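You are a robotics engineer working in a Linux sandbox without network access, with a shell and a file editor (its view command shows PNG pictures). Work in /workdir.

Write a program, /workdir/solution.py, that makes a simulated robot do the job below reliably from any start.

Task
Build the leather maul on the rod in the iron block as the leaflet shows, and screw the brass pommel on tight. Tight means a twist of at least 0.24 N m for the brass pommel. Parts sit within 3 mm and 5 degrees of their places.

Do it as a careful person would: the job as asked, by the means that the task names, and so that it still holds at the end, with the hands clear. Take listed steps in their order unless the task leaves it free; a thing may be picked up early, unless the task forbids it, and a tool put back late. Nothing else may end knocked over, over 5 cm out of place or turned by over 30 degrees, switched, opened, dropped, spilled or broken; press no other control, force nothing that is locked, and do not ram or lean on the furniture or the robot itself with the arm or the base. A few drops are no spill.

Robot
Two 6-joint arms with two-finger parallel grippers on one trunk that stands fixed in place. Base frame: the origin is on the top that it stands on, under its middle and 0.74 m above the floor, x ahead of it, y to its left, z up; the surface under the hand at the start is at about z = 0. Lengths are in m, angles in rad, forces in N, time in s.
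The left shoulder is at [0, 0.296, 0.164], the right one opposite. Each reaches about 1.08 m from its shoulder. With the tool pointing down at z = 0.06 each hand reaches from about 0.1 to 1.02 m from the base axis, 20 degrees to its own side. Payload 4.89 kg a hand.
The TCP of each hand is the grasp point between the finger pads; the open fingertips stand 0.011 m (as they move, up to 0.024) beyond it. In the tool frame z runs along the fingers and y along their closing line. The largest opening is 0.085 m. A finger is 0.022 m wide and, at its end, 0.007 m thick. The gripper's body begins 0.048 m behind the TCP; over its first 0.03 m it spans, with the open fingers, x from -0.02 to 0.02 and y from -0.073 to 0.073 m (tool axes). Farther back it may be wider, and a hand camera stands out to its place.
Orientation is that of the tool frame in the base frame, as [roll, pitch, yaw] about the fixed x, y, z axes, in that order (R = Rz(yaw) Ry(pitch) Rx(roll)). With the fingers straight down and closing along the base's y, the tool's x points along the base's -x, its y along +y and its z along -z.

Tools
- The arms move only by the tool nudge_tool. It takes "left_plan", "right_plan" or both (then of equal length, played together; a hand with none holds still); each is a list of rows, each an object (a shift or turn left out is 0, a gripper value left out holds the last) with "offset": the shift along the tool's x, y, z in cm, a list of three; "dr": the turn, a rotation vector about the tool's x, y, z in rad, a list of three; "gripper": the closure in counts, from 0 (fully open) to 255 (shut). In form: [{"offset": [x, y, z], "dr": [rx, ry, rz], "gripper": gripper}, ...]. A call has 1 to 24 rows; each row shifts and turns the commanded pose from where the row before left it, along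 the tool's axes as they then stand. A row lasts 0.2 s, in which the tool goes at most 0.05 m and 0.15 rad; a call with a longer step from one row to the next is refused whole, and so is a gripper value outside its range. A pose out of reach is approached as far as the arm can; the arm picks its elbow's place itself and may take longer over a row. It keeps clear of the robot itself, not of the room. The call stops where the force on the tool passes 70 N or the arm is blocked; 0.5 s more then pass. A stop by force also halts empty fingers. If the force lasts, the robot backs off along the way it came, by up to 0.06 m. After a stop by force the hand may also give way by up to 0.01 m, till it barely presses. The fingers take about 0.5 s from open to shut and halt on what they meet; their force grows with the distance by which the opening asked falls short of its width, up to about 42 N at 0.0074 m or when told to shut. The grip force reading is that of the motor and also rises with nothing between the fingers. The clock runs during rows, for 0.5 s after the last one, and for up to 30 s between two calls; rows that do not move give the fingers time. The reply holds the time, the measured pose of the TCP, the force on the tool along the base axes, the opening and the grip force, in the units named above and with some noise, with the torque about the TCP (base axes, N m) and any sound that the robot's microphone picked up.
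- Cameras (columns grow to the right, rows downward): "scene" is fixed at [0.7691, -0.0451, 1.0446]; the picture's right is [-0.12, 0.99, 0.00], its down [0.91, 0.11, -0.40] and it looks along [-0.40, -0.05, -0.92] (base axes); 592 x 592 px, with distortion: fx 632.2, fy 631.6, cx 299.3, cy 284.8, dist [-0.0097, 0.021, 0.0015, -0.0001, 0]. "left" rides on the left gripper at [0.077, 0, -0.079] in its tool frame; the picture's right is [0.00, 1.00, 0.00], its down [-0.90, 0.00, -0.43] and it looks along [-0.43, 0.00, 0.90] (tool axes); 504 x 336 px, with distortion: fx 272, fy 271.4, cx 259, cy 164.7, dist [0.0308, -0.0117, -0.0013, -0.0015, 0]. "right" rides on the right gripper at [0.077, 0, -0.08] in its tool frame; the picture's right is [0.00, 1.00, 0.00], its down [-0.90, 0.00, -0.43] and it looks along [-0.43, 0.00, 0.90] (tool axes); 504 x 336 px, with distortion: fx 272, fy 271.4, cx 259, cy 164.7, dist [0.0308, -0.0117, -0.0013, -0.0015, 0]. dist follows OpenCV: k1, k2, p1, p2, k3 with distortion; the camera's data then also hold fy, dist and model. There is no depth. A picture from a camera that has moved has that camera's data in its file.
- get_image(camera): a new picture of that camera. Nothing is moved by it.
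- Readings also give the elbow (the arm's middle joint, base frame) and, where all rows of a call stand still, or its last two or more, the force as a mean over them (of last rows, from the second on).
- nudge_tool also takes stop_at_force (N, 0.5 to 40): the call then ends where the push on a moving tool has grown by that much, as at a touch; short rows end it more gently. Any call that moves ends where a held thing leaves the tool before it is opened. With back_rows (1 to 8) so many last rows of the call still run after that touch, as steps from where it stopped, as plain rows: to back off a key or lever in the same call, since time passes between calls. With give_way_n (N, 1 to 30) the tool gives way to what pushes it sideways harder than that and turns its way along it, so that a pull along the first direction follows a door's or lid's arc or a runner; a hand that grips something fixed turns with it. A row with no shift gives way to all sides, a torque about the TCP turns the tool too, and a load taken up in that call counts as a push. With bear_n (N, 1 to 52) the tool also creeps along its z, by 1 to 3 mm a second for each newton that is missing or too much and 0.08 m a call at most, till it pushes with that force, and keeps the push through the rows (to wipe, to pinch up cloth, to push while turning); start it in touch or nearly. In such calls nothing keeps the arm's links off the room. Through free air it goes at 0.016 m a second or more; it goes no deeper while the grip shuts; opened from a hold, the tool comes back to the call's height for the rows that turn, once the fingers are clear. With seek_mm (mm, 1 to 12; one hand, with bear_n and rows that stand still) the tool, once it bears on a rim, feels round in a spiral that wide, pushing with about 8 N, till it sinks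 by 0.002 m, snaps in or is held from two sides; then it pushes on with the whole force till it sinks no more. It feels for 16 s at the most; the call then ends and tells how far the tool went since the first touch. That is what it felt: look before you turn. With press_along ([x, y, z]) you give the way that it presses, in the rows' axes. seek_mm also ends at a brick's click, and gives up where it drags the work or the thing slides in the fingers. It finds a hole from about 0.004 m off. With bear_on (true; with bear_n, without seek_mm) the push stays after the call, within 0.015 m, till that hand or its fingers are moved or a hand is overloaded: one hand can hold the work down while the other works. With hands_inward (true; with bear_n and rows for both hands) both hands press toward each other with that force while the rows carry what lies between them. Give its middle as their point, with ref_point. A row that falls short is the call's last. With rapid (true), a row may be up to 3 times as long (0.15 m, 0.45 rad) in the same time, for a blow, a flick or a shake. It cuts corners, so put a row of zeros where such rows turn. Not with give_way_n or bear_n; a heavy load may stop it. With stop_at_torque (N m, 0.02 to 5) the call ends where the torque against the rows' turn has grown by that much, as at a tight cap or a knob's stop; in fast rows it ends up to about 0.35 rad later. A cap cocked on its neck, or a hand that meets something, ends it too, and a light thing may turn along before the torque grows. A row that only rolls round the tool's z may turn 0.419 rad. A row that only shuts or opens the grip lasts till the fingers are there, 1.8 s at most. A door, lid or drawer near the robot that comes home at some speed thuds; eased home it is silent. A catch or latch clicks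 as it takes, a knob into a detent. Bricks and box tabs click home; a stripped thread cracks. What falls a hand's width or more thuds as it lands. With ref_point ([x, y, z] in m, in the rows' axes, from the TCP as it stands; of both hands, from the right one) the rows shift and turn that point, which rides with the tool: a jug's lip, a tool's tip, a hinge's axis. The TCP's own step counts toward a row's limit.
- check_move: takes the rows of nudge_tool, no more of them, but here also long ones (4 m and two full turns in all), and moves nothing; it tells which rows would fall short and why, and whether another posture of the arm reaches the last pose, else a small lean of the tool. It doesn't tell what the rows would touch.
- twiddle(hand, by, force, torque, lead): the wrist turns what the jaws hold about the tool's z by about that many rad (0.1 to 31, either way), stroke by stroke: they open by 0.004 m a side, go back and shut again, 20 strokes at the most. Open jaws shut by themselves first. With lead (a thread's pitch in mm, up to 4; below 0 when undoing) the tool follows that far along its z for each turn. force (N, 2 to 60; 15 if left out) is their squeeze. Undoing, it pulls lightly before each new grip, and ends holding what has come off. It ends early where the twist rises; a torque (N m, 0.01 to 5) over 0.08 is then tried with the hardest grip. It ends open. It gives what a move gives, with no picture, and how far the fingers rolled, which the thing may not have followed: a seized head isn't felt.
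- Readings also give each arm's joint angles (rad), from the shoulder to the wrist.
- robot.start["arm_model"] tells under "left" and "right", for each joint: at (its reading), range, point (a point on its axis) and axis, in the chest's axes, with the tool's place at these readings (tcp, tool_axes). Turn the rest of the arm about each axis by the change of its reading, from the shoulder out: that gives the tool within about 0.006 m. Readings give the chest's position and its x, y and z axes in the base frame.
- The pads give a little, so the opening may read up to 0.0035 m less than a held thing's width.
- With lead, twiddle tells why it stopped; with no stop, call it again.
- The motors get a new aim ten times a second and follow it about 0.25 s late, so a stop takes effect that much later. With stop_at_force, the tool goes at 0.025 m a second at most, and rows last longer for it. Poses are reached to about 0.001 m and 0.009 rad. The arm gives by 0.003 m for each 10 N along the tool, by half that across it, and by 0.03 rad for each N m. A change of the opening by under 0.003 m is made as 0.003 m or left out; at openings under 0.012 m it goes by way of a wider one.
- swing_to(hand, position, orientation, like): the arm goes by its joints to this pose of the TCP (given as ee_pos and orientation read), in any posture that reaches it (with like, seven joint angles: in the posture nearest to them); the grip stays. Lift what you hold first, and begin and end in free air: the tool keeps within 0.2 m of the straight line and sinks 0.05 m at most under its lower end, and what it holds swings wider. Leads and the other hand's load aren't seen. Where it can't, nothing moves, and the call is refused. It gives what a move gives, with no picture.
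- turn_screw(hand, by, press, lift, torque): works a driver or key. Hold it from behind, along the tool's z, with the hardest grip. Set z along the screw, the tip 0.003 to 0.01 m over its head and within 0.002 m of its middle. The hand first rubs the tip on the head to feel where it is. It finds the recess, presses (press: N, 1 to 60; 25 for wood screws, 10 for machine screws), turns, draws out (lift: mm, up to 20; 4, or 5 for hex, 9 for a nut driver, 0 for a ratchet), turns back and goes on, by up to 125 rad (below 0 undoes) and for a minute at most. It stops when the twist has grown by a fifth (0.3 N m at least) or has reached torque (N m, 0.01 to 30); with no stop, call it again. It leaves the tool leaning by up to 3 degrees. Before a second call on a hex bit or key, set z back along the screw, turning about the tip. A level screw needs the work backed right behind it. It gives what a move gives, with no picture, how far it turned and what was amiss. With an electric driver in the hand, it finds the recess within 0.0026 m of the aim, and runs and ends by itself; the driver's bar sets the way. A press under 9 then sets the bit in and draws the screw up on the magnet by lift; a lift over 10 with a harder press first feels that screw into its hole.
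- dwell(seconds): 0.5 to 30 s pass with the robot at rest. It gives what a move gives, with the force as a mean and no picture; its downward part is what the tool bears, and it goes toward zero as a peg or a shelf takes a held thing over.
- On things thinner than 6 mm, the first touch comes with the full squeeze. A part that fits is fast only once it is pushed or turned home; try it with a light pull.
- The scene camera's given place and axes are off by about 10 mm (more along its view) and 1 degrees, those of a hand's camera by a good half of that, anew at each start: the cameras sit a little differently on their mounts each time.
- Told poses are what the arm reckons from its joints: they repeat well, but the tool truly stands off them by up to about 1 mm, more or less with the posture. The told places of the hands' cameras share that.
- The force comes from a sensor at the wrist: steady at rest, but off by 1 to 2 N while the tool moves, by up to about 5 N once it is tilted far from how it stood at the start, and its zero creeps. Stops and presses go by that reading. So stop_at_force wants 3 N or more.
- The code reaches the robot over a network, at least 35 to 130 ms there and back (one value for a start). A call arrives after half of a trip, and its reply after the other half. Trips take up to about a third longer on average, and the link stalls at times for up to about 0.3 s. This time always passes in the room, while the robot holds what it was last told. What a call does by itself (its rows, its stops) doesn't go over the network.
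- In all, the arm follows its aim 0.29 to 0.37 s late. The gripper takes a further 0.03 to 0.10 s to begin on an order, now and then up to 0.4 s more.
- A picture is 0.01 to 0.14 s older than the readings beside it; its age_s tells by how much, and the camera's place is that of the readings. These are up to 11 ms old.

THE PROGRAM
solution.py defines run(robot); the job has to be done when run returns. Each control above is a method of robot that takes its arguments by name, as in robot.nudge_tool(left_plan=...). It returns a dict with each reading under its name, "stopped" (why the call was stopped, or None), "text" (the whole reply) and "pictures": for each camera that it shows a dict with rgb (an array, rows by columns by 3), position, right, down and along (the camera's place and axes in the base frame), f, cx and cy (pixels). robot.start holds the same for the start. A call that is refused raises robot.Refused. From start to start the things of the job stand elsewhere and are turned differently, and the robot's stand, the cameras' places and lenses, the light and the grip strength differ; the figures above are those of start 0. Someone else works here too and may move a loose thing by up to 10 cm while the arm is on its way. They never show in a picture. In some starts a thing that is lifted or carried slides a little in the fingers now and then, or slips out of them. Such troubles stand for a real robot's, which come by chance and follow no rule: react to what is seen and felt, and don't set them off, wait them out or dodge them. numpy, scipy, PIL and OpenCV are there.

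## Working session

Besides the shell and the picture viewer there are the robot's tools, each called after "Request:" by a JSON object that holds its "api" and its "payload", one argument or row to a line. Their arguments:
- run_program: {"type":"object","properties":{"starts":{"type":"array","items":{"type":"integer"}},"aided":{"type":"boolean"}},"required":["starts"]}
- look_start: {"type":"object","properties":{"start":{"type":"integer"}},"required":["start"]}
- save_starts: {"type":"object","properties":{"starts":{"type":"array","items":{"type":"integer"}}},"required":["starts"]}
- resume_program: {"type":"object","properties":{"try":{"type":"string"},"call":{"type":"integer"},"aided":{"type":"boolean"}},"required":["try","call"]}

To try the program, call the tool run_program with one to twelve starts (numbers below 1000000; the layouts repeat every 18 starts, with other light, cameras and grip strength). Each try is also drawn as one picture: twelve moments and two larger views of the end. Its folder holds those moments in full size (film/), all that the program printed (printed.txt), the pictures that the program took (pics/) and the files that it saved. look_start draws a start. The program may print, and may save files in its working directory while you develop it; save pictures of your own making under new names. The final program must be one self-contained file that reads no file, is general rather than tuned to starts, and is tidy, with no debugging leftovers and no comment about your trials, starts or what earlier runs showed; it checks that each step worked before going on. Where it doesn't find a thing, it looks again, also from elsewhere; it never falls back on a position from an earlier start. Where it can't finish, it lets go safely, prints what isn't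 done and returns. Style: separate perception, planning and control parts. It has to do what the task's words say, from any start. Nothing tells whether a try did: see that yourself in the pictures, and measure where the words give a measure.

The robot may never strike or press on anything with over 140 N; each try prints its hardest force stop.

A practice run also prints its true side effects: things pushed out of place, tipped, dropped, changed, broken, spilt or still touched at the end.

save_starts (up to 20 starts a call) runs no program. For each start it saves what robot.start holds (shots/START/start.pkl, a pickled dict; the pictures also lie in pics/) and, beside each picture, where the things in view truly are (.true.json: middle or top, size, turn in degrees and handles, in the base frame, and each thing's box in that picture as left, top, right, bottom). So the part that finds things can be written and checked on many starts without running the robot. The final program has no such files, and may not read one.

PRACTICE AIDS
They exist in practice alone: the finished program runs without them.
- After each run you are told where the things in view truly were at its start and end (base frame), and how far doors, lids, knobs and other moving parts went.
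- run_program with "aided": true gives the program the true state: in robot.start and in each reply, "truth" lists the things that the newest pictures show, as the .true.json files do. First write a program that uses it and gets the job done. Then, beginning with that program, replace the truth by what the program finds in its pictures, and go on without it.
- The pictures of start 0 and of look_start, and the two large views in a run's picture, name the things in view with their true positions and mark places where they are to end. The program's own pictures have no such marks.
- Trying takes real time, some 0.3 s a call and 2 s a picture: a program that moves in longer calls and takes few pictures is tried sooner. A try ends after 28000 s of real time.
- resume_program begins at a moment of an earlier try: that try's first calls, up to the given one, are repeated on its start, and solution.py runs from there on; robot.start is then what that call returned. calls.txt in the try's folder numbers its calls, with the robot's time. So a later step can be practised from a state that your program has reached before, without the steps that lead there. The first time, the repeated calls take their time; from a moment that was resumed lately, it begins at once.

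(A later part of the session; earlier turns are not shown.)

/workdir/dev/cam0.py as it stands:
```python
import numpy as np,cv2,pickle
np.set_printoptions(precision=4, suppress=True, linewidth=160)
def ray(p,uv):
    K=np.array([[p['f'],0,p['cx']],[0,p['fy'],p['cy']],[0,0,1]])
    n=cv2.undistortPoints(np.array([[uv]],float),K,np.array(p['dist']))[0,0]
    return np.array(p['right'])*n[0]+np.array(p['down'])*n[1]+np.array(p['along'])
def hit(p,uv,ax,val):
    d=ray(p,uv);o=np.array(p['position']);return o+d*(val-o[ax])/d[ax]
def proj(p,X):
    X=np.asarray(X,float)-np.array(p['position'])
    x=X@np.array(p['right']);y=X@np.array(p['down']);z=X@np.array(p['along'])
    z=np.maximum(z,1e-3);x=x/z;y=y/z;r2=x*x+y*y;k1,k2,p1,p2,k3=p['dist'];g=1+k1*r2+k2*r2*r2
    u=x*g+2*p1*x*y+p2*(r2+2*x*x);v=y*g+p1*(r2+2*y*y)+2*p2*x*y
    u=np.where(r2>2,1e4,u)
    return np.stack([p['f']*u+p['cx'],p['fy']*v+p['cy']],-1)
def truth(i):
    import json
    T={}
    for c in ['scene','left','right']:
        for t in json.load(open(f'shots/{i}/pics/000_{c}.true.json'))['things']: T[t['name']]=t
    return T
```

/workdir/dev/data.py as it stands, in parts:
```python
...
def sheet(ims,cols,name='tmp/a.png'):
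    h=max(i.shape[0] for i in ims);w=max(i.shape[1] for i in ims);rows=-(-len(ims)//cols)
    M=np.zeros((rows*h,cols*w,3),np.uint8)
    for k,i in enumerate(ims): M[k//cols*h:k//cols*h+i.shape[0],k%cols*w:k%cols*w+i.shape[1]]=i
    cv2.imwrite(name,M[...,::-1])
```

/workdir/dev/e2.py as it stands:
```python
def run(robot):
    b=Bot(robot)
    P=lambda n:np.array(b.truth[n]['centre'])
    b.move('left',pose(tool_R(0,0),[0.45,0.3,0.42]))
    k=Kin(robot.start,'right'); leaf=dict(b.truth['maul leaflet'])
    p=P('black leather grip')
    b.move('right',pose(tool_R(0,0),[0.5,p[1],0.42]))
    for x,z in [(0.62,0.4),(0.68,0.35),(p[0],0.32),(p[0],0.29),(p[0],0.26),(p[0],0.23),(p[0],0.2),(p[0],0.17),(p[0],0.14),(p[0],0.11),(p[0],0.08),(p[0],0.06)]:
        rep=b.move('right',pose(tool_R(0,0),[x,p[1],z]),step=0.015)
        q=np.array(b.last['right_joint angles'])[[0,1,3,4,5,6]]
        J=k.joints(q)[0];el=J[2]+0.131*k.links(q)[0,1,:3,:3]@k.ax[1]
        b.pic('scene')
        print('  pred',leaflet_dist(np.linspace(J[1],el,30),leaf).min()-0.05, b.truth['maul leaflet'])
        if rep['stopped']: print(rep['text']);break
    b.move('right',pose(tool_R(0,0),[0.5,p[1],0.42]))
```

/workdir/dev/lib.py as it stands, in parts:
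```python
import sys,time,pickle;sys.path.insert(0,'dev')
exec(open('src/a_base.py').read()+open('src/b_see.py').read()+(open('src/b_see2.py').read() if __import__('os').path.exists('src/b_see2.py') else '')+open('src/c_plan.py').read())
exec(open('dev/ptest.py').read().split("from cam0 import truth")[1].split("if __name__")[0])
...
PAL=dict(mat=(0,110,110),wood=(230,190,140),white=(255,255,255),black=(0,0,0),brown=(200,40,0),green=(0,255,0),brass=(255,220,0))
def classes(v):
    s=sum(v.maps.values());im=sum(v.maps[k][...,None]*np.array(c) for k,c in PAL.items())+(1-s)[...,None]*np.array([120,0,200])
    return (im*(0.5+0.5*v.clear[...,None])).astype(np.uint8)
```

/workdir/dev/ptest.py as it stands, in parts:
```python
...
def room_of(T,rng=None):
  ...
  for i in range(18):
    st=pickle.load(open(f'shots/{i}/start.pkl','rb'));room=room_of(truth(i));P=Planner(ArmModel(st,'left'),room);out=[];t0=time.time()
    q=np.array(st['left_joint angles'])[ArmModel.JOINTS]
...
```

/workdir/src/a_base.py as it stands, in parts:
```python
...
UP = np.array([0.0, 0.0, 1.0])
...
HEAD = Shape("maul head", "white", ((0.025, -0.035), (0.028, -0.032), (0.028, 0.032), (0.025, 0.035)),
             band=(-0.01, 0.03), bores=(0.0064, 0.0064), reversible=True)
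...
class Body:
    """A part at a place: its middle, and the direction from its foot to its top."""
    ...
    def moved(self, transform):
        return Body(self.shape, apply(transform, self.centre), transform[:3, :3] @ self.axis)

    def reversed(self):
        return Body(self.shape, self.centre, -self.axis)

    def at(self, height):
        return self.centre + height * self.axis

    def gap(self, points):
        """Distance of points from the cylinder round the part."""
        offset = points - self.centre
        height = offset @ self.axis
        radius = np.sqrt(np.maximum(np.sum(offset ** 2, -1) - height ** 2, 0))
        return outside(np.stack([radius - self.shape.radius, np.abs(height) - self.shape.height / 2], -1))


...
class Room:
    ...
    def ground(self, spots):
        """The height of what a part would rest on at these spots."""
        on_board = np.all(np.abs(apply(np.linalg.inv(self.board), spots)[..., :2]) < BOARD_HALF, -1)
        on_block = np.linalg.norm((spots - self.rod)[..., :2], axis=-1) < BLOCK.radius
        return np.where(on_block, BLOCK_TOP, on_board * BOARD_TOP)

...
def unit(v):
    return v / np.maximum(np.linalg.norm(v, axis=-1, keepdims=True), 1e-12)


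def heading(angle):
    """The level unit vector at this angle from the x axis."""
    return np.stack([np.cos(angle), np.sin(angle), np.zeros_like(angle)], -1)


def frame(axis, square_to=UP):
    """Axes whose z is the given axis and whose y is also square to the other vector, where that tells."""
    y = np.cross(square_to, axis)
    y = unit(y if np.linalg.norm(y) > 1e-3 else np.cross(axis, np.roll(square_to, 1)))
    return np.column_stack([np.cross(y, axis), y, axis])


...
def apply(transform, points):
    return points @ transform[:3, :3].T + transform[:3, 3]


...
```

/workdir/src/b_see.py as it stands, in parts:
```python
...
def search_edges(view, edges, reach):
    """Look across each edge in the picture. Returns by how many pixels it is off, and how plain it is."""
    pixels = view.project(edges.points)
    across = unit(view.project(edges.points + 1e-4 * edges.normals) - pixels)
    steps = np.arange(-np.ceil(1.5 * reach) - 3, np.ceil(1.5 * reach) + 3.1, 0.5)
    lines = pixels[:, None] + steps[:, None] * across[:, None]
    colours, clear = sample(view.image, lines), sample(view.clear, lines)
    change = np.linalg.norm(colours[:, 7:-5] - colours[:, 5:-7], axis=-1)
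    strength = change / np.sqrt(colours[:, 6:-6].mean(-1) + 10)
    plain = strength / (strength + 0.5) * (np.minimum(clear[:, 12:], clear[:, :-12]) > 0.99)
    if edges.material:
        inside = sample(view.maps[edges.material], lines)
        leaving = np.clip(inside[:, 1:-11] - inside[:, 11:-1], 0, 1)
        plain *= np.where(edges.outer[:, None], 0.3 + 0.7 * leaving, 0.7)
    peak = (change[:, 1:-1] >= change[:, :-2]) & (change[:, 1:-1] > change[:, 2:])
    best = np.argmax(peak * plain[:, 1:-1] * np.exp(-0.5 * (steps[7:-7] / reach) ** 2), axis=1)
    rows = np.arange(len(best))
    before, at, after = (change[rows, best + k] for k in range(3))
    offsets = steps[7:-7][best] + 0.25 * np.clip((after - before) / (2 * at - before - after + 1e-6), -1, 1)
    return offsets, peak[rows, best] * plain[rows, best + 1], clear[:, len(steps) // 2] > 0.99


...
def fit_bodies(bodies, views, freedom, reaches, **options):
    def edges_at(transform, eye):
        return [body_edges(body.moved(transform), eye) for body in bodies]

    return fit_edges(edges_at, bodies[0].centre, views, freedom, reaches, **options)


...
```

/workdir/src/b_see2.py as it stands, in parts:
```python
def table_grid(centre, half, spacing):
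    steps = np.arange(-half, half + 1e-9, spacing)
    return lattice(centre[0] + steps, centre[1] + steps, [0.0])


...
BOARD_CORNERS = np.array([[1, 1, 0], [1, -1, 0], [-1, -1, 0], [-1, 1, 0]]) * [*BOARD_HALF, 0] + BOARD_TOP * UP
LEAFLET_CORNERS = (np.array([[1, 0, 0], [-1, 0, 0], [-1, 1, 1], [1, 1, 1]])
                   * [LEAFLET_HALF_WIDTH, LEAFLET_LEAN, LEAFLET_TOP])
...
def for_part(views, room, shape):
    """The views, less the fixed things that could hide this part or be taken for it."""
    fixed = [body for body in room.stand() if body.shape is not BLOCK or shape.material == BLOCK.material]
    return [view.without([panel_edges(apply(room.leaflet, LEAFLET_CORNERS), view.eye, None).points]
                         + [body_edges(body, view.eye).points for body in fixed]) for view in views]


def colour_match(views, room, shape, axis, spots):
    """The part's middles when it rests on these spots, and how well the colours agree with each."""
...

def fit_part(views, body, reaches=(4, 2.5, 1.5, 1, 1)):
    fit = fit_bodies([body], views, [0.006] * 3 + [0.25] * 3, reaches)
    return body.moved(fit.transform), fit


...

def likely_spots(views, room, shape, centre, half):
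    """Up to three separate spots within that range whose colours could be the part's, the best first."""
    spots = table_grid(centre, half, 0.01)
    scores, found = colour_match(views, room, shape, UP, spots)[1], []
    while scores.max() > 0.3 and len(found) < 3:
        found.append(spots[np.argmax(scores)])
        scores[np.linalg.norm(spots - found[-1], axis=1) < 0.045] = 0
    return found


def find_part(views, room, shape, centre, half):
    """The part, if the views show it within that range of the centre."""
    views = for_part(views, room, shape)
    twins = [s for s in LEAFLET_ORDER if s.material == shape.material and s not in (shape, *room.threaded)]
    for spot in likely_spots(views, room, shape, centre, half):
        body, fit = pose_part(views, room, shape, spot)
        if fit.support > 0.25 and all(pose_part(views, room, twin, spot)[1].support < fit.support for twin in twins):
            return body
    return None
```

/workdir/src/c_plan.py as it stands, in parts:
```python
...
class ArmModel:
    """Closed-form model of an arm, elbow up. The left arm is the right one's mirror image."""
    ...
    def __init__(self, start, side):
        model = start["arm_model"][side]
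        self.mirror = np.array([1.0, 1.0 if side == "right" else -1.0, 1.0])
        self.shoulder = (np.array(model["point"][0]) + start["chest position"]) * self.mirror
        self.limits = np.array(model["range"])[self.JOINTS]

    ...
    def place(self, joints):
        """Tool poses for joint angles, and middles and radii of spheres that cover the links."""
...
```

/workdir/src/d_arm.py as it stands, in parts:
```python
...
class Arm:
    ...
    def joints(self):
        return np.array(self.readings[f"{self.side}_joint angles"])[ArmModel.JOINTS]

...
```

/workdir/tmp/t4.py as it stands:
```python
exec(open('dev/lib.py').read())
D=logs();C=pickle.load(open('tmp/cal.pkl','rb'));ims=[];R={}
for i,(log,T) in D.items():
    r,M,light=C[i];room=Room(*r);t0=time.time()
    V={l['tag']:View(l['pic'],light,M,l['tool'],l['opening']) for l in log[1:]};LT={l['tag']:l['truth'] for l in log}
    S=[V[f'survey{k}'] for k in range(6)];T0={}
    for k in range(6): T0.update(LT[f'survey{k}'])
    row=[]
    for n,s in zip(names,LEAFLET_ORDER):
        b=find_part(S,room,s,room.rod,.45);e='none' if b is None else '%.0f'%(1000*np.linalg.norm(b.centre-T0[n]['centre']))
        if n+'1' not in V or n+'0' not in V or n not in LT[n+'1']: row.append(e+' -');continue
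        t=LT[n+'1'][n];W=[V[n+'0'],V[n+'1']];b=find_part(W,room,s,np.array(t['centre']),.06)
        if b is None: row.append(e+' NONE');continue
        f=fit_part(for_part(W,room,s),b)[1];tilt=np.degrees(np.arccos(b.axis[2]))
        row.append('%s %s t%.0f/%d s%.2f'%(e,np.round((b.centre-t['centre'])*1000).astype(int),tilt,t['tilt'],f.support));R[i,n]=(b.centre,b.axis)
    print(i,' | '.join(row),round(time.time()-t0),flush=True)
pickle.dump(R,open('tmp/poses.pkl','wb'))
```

View /workdir/tmp/a.png

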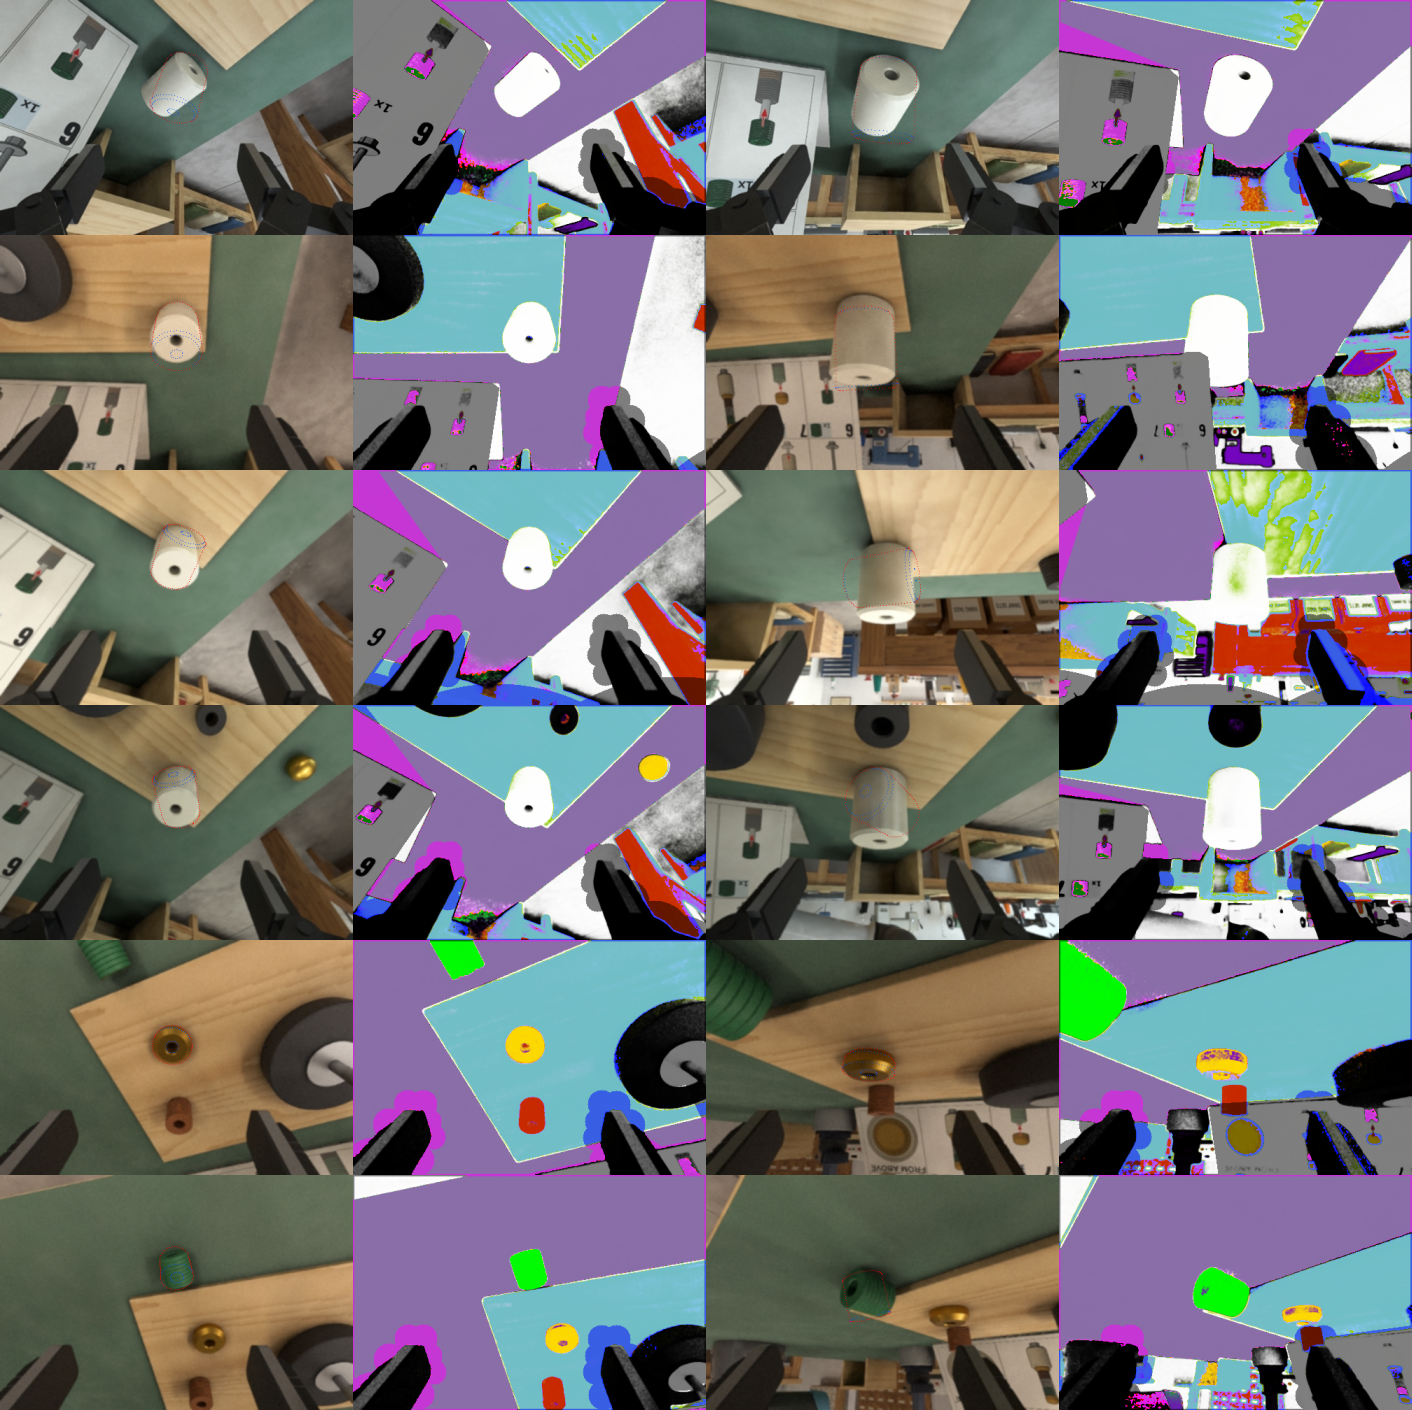

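```bash
cd /workdir && python3 - <<'E'
s=open('src/b_see.py').read()
s=s.replace('''        plain *= np.where(edges.outer[:, None], 0.3 + 0.7 * leaving, 0.7)''','''        plain *= np.where(edges.outer[:, None], leaving + (1 - leaving) * 0.3 / reach, 0.7 / reach)''')
open('src/b_see.py','w').write(s)
s=open('src/b_see2.py').read()
s=s.replace("def fit_part(views, body, reaches=(4, 2.5, 1.5, 1, 1)):","def fit_part(views, body, reaches=(10, 7, 5, 3, 2, 1.5, 1, 1)):")
open('src/b_see2.py','w').write(s)
s=open('dev/lib.py').read()
s=s.replace("s=sum(v.maps.values())","s=sum(v.maps[k] for k in PAL)")
open('dev/lib.py','w').write(s)
E
python3 tmp/t2.py | cut -c1-150; python3 tmp/t4.py
```

```text
0 scene [ 15. -30.] first [ 7. 10.] rod [-0.   0.1] mount [  2.    0.7 -16.9] [ 0.55 -0.52  0.85] board [-0.1  0.1 -0.4] leaf [-1.1  0.5 -0.4] 2.1
1 scene [ 20. -21.] first [ 4. 11.] rod [-0.8  1.4] mount [-7.2 -1.  -5.2] [ 0.62  0.56 -0.21] board [ 2.2 -0.2  0.1] leaf [ 0.   1.2 -0.2] 2.0
2 scene [-18.  -6.] first [ 6. -6.] rod [0.5 1.1] mount [ 5.7  6.8 -6.9] [0.09 0.39 0.32] board [ 0.6 -1.  -0.3] leaf [-0.9  0.2 -0.2] 2.6
3 scene [28.  3.] first [-4. -5.] rod [0.4 1.2] mount [-0.9  2.8  0.9] [-0.26  0.37  0.24] board [ 1.3 -0.7  0.2] leaf [ 0.8  0.  -0.1] 1.9
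4 scene [14.  3.] first [6. 3.] rod [ 0.6 -0.1] mount [-2.6 -1.  -7.4] [0.14 0.57 0.12] board [-0.6 -0.2  0.1] leaf [-2.   2.3  0.6] 2.0
5 scene [13. 18.] first [5. 2.] rod [0.2 1. ] mount [ 2.   0.6 -3.2] [-0.02  0.17 -0.15] board [ 0.9 -0.7 -0.2] leaf [-0.6 -0.2 -0.4] 2.1
7 scene [16. -7.] first [ 8. -7.] rod [-0.2  0.1] mount [ 9.7 -1.7 17.9] [ 0.04  0.02 -0.31] board [ 0.3  0.1 -0.4] leaf [-0.5  0.9  0.2] 2.0
9 scene [14.  3.] first [-2.  3.] rod [0.4 0.4] mount [-3.5  1.5  0.3] [ 0.11 -0.11 -0.64] board [ 0.3 -0.5  0.5] leaf [-0.1  0.4  0.1] 2.0
10 scene [3. 1.] first [ 3. -7.] rod [-1.3 -0.1] mount [ 5.9  0.5 -1.5] [-0.28 -0.4   0.86] board [1.4 1.3 0.2] leaf [ 2.2  1.3 -0.1] 1.9
11 scene [ 5. -9.] first [-3. -1.] rod [-0.3  0.5] mount [ 3.5 -1.4  3.6] [-0.24 -0.03  0.04] board [ 0.7 -0.   0.5] leaf [-1.5  0.7 -0.6] 2.0
12 scene [ 2. -2.] first [ 2. -2.] rod [0.8 0.6] mount [ 3.   0.7 -6.8] [ 0.04 -0.08  0.51] board [-0.5 -0.9 -0.1] leaf [ 0.6 -0.1 -0.4] 1.9
14 scene [6. 5.] first [-2. -3.] rod [-0.4  0.1] mount [ 6.1  0.9 -2.6] [-0.25 -0.11 -0.75] board [ 0.6  0.3 -0.5] leaf [-1.5  0.2 -0.5] 1.9
16 scene [-18.  10.] first [ 6. -6.] rod [ 0.4 -0. ] mount [ 3.2 -0.5  8.2] [-0.07  0.36 -0.07] board [-0.3 -0.  -0.1] leaf [0.7 0.4 0.2] 2.7
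17 scene [12.  5.] first [ 4. -3.] rod [ 0.3 -0.4] mount [ 4.3  4.  -8.7] [-0.25  0.31  0.14] board [-0.3  0.3  0.4] leaf [0.6 0.3 0.2] 2.1
0 1 [0 0 1] t0/0 s0.66 | 1 [0 0 0] t0/0 s0.60 | 1 [0 0 1] t20/21 s0.64 | 1 [0 0 1] t0/0 s0.67 | 1 [0 0 1] t0/0 s0.69 | 7 [ 0 -1  0] t5/0 s0.64 17
1 1 [-1  1  1] t0/0 s0.56 | 2 [0 0 0] t1/0 s0.55 | 3 [0 0 1] t90/90 s0.54 | 2 [-1  1  0] t1/0 s0.64 | 2 [-1  0  0] t0/0 s0.60 | 9 [-1  1  0] t2/0 s0.62 15
2 1 [0 0 1] t90/90 s0.66 | 2 [0 1 1] t0/0 s0.64 | 1 [1 0 0] t0/0 s0.65 | 2 [1 1 1] t0/0 s0.63 | 2 [1 0 1] t90/90 s0.58 | 1 [0 1 1] t1/0 s0.72 17
3 1 [1 1 1] t0/0 s0.53 | 1 [1 0 0] t0/0 s0.54 | 2 [ 0 -1  0] t1/0 s0.60 | 1 [0 0 0] t0/0 s0.58 | 2 [ 0 -1  0] t1/0 s0.36 | 8 [-1  0 -6] t170/0 s0.43 17
4 2 [1 1 1] t0/0 s0.54 | 1 [ 0  0 -1] t1/0 s0.50 | 2 [1 0 0] t90/90 s0.57 | 3 [1 0 0] t90/90 s0.54 | 1 [0 0 0] t1/0 s0.66 | 7 [0 1 0] t4/0 s0.60 18
5 2 [1 1 1] t0/0 s0.54 | 1 [0 0 0] t22/22 s0.53 | 2 [0 0 0] t1/0 s0.62 | 3 [1 2 1] t0/0 s0.67 | 2 [1 1 0] t0/0 s0.68 | 8 [1 0 1] t17/18 s0.58 16
7 1 [ 1 -1  1] t0/0 s0.51 | 1 [0 0 1] t0/0 s0.50 | 1 [0 0 1] t0/0 s0.56 | 1 [0 0 1] t1/0 s0.58 | 2 [ 0 -1  1] t90/90 s0.52 | 5 [0 0 1] t23/23 s0.50 20
9 2 [0 0 1] t15/15 s0.55 | 0 [0 0 1] t0/0 s0.55 | 1 [0 0 1] t0/0 s0.56 | 2 [0 0 0] t1/0 s0.67 | 2 [0 0 1] t1/0 s0.59 | 7 [0 0 0] t3/0 s0.63 22
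10 1 [0 0 0] t0/0 s0.53 | 1 [0 0 1] t0/0 s0.54 | 2 [ 0 -1  1] t1/0 s0.62 | 1 [-1 -1  0] t1/0 s0.64 | 2 [0 0 0] t0/0 s0.64 | 7 [ 0  0 -6] t169/0 s0.44 23
11 2 [0 0 1] t1/0 s0.49 | 1 [0 0 1] t1/0 s0.53 | 1 [ 0 -1  1] t18/18 s0.56 | 2 [ 47 -61   2] t1/0 s0.28 | 1 [ 1 -1 -3] t89/90 s0.46 | 3 [ 0 -1  0] t17/18 s0.52 22
12 1 [0 0 0] t0/0 s0.55 | 1 [0 0 0] t0/0 s0.56 | 2 [ 2 -1  0] t1/0 s0.42 | 3 [1 0 0] t0/0 s0.68 | 1 [1 1 0] t0/0 s0.62 | 7 [ 1  0 -7] t170/0 s0.45 19
14 2 [0 0 1] t1/0 s0.49 | 0 [0 0 1] t1/0 s0.53 | 1 [0 0 1] t0/0 s0.63 | 1 [0 0 0] t0/0 s0.63 | 1 [0 0 0] t0/0 s0.65 | 7 [0 0 0] t2/0 s0.55 20
16 1 [0 0 1] t0/0 s0.60 | 1 [0 0 0] t0/0 s0.56 | 1 [0 0 0] t1/0 s0.66 | 2 [0 0 0] t1/0 s0.62 | 1 [0 0 1] t1/0 s0.70 | 7 [0 0 0] t2/0 s0.63 18
17 1 [0 0 1] t0/0 s0.60 | 0 [0 0 1] t1/0 s0.56 | 1 [-15 -48   5] t17/0 s0.41 | 782 [0 0 1] t0/0 s0.64 | 1 [0 0 1] t0/0 s0.64 | 1 [0 0 1] t3/0 s0.64 17
```

```bash
cd /workdir && python3 - <<'E'
s=open('src/b_see2.py').read()
a=s.index("def fit_part(");b=s.index("def likely_spots(")
s=s[:a]+'''def fit_part(views, body, turns=(0.25, 0.25, 0.25)):
    """The part moved onto its edges in the views, and that fit. It may turn this far round the three axes."""
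    size = np.mean([view.focus[0] * body.shape.radius / np.linalg.norm(body.centre - view.eye) for view in views])
    fit = fit_bodies([body], views, [0.006, 0.006, 0.006, *turns], (*np.geomspace(max(size / 4, 2), 1, 6), 1))
    return body.moved(fit.transform), fit


def resting(room, body):
    """How credible a place is: near 1 if the part touches what is under it, near 0 if it floats or is sunk."""
    rims = body.surface()
    return np.exp(-((rims[:, 2] - room.ground(rims)).min() / 0.005) ** 2)


def pose_part(views, room, shape, spot):
    """How the part rests near this spot: on an end, on its side, or tipped over the board's edge."""
    ends = [UP] if shape.reversible else [UP, -UP]
    sides = heading(np.radians(np.arange(0, 180 * len(ends), 30)))
    tips = unit(UP + 0.35 * np.vstack([room.board[:3, :2].T, -room.board[:3, :2].T]))
    found = []
    for axes, turns, trust in ((ends, (0, 0, 0), 1.0), (sides, (0, 0, 0.3), 1.0), (tips, (0.25, 0.25, 0.25), 0.85)):
        for axis in axes:
            centres, scores = colour_match(views, room, shape, axis, table_grid(spot, 0.018, 0.003))
            body, fit = fit_part(views, Body(shape, centres[np.argmax(scores)], axis), turns)
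            found.append((trust * resting(room, body) * fit.evidence, body, fit.support))
    _, body, support = max(found, key=lambda entry: entry[0])
    return (body.reversed() if shape.reversible and body.axis[2] < 0 else body), support * resting(room, body)


'''+s[b:]
s=s.replace('''        body, fit = pose_part(views, room, shape, spot)
        if fit.support > 0.25 and all(pose_part(views, room, twin, spot)[1].support < fit.support for twin in twins):''','''        body, support = pose_part(views, room, shape, spot)
        if support > 0.25 and all(pose_part(views, room, twin, spot)[1] < support for twin in twins):''')
open('src/b_see2.py','w').write(s)
s=open('src/a_base.py').read()
s=s.replace('''    def gap(self, points):
        """Distance of points from the cylinder''','''    def surface(self):
        """Points round all the part's rims."""
        circle = heading(np.arange(24) * np.pi / 12) @ frame(self.axis).T
        return np.vstack([self.at(height) + radius * circle for radius, height in self.shape.profile])

    def gap(self, points):
        """Distance of points from the cylinder''')
open('src/a_base.py','w').write(s)
s=open('tmp/t4.py').read()
s=s.replace("f=fit_part(for_part(W,room,s),b)[1]","f=pose_part(for_part(W,room,s),room,s,b.centre*[1,1,0])[1]").replace("f.support","f")
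s=s.replace("'%.0f'%(1000*np.linalg.norm(b.centre-T0[n]['centre']))","'%.0f(t%.0f)'%(1000*np.linalg.norm(b.centre-T0[n]['centre']),np.degrees(np.arccos(b.axis[2])))")
open('tmp/t4.py','w').write(s)
E
python3 tmp/t4.py
```

```text
0 1(t0) [0 0 1] t0/0 s0.65 | 1(t0) [0 0 0] t0/0 s0.59 | 1(t19) [0 0 1] t20/21 s0.64 | 1(t0) [0 0 1] t0/0 s0.66 | 1(t0) [0 0 1] t0/0 s0.67 | 1(t0) [ 0 -1  0] t0/0 s0.58 18
1 1(t0) [-1  1  1] t0/0 s0.54 | 2(t0) [0 0 0] t0/0 s0.55 | 3(t90) [0 0 1] t90/90 s0.54 | 2(t0) [-1  1  0] t0/0 s0.64 | 2(t0) [-1  0  0] t0/0 s0.59 | 3(t0) [-1  1  0] t0/0 s0.60 16
2 1(t90) [0 0 1] t90/90 s0.66 | 2(t0) [0 1 1] t0/0 s0.62 | 1(t0) [1 0 1] t0/0 s0.64 | 2(t0) [1 1 1] t0/0 s0.62 | 2(t90) [1 0 1] t90/90 s0.58 | 1(t0) [0 1 1] t0/0 s0.68 17
3 1(t0) [1 1 0] t0/0 s0.52 | 1(t0) [1 0 0] t0/0 s0.54 | 2(t0) [ 0 -1  0] t0/0 s0.58 | 1(t0) [0 0 0] t0/0 s0.58 | 2(t0) NONE | 1(t0) [0 0 0] t0/0 s0.57 16
4 2(t0) [1 1 1] t0/0 s0.52 | 1(t0) [ 0  0 -1] t0/0 s0.48 | 2(t90) [1 0 0] t90/90 s0.56 | 3(t90) [1 0 0] t90/90 s0.52 | 1(t0) [0 0 0] t0/0 s0.66 | 2(t0) [ 0  0 -1] t0/0 s0.58 17
5 2(t0) [1 1 1] t0/0 s0.53 | 1(t22) [0 0 0] t22/22 s0.53 | 2(t0) [0 0 0] t0/0 s0.61 | 3(t0) [1 2 1] t0/0 s0.66 | 2(t0) [1 1 0] t0/0 s0.68 | 2(t15) [1 0 1] t19/18 s0.56 15
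7 1(t0) [ 1 -1  1] t0/0 s0.49 | 1(t0) [0 0 1] t0/0 s0.49 | 1(t0) [0 0 1] t0/0 s0.54 | 1(t0) [0 0 1] t0/0 s0.55 | 1(t90) [ 0 -1  1] t90/90 s0.52 | 2(t21) [0 0 1] t23/23 s0.50 18
9 1(t14) [0 0 1] t15/15 s0.53 | 0(t0) [0 0 1] t0/0 s0.55 | 1(t0) [0 0 1] t0/0 s0.54 | 2(t0) [0 0 0] t0/0 s0.65 | 2(t0) [0 0 1] t0/0 s0.58 | 2(t0) [0 0 0] t0/0 s0.59 17
10 1(t0) [0 0 0] t0/0 s0.53 | 1(t0) [0 0 1] t0/0 s0.53 | 2(t0) [ 0 -1  1] t0/0 s0.61 | 1(t0) [-1 -1  0] t0/0 s0.63 | 1(t0) [0 0 0] t0/0 s0.64 | 1(t0) [0 0 0] t0/0 s0.58 14
11 2(t0) [0 0 1] t0/0 s0.47 | 1(t0) [0 0 1] t0/0 s0.52 | 1(t17) [ 0 -1  1] t18/18 s0.56 | 2(t0) [ 47 -61   1] t0/0 s0.39 | 1(t90) NONE | 4(t90) [ 0 -1  0] t17/18 s0.52 14
12 1(t0) [0 0 0] t0/0 s0.55 | 1(t0) [0 0 0] t0/0 s0.56 | 1(t0) [ 2 -1  1] t4/0 s0.18 | 3(t0) [1 0 0] t0/0 s0.68 | 1(t0) [1 1 0] t0/0 s0.62 | 2(t0) [1 1 0] t0/0 s0.55 16
14 2(t0) [0 0 1] t0/0 s0.45 | 0(t0) [0 0 0] t0/0 s0.52 | 1(t0) [0 0 1] t0/0 s0.62 | 1(t0) [0 0 0] t0/0 s0.62 | 1(t0) [0 0 0] t0/0 s0.64 | 1(t0) [0 0 0] t0/0 s0.56 17
16 1(t0) [0 0 1] t0/0 s0.56 | 1(t0) [0 0 0] t0/0 s0.56 | 1(t0) [0 0 0] t0/0 s0.64 | 2(t0) [0 0 0] t0/0 s0.60 | 1(t0) [0 0 1] t0/0 s0.67 | 2(t0) [0 0 0] t0/0 s0.60 22
17 1(t0) [0 0 0] t0/0 s0.59 | 0(t0) [0 0 1] t0/0 s0.55 | 1(t16) [-15 -48   5] t17/0 s0.40 | 777(t90) [0 0 1] t0/0 s0.63 | 1(t0) [0 0 1] t0/0 s0.62 | 1(t0) [0 0 0] t0/0 s0.62 20
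```

```bash
cd /workdir && cat > tmp/lay2.py <<'E'
exec(open('dev/lib.py').read())
from cam0 import truth
W=340;ims=[]
for i in range(18):
    st=pickle.load(open(f'shots/{i}/start.pkl','rb'));room=room_of(truth(i));im=np.full((W,W,3),255,np.uint8)
    px=lambda p:(int(W/2-(p[1]+.1)*W/1.7),int(W-(p[0]+.45)*W/1.5))
    for c,col in((apply(room.board,BOARD_CORNERS),(200,150,80)),(apply(room.leaflet,LEAFLET_CORNERS),(0,0,255))): cv2.polylines(im,[np.array([px(p) for p in c])],True,col)
    cv2.circle(im,px(room.rod),12,(0,0,0))
    for s,b in room.loose.items(): cv2.circle(im,px(b.centre),4,PAL[s.material] if s is not HEAD else (150,150,150),-1)
    for side in('left','right'):
        m=ArmModel(st,side);q=np.array(st[side+'_joint angles'])[ArmModel.JOINTS];t,l,r=m.place(q)
        for p in l[::2]: cv2.circle(im,px(p),2,(255,0,255))
        cv2.circle(im,px(st[side+'_ee_pos']),5,(255,0,0))
    cv2.putText(im,str(i),(5,20),0,.7,(0,0,0));ims.append(im)
    print(i,room.rod[:2],np.round(st['left_ee_pos'],2),np.round(st['right_ee_pos'],2),np.round(st['right_joint angles'],1))
sheet(ims,6)
print(st['arm_model']['left']['range'])
E
python3 tmp/lay2.py
```

```text
0 [ 0.511 -0.186] [0.56 0.03 0.38] [ 0.28 -0.27  0.51] [ 0.1 -0.5  0.   1.5  1.   1.6  0.1]
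1 [ 0.506 -0.211] [0.55 0.09 0.36] [ 0.44 -0.35  0.43] [-0.2 -0.3  0.   1.6  1.3  1.6 -0.2]
2 [ 0.512 -0.186] [0.56 0.04 0.33] [ 0.3  -0.24  0.39] [ 0.2 -0.5  0.   1.8  1.3  1.6  0.2]
3 [ 0.474 -0.179] [0.56 0.01 0.37] [ 0.29 -0.25  0.38] [ 0.1 -0.6  0.   1.9  1.3  1.6  0.1]
4 [ 0.488 -0.203] [0.47 0.01 0.43] [ 0.25 -0.3   0.4 ] [-0.1 -0.7  0.   1.9  1.2  1.6 -0.1]
5 [ 0.489 -0.21 ] [ 0.47 -0.02  0.43] [ 0.29 -0.26  0.35] [ 0.1 -0.6  0.   2.   1.4  1.6  0.1]
6 [ 0.435 -0.136] [0.56 0.05 0.35] [ 0.27 -0.28  0.36] [ 0.  -0.7  0.   2.   1.3  1.6  0. ]
7 [ 0.406 -0.137] [0.38 0.07 0.41] [ 0.37 -0.2   0.27] [ 0.2 -0.6  0.   2.4  2.3  1.6  0.2]
8 [ 0.439 -0.143] [0.56 0.01 0.33] [ 0.38 -0.28  0.39] [ 0.  -0.4  0.   1.8  1.4  1.6  0. ]
9 [ 0.496 -0.171] [0.56 0.02 0.37] [ 0.39 -0.4   0.37] [-0.4 -0.4  0.   1.8  1.4  1.6 -0.4]
10 [ 0.411 -0.137] [0.56 0.02 0.35] [ 0.27 -0.28  0.38] [ 0.  -0.6  0.   1.9  1.3  1.6  0. ]
11 [ 0.473 -0.159] [0.47 0.09 0.41] [ 0.39 -0.27  0.37] [ 0.  -0.4  0.   1.8  1.4  1.6  0. ]
12 [ 0.444 -0.126] [ 0.47 -0.01  0.39] [ 0.08 -0.64  0.37] [ 2.3 -1.4  0.   1.7  0.4  1.6  2.3]
13 [ 0.515 -0.186] [0.56 0.06 0.35] [ 0.36 -0.31  0.42] [-0.1 -0.5  0.   1.7  1.3  1.6 -0.1]
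14 [ 0.464 -0.165] [0.47 0.05 0.43] [ 0.1  -0.63  0.37] [ 2.4 -1.4  0.   1.7  0.4  1.6  2.4]
15 [ 0.421 -0.156] [0.46 0.1  0.36] [ 0.28 -0.27  0.38] [ 0.1 -0.6  0.   1.9  1.3  1.6  0.1]
16 [ 0.448 -0.122] [0.56 0.07 0.37] [ 0.37 -0.2   0.43] [ 0.3 -0.3  0.   1.6  1.3  1.6  0.2]
17 [ 0.466 -0.173] [0.47 0.04 0.42] [ 0.3  -0.24  0.38] [ 0.2 -0.5  0.   1.9  1.3  1.6  0.2]
[[-2.96706, 2.96706], [-1.65806, 1.95477], [0.0, 0.0], [0.03491, 2.86234], [-1.15192, 4.76475], [-2.96706, 2.96706], [-3.05433, 3.05433]]
```

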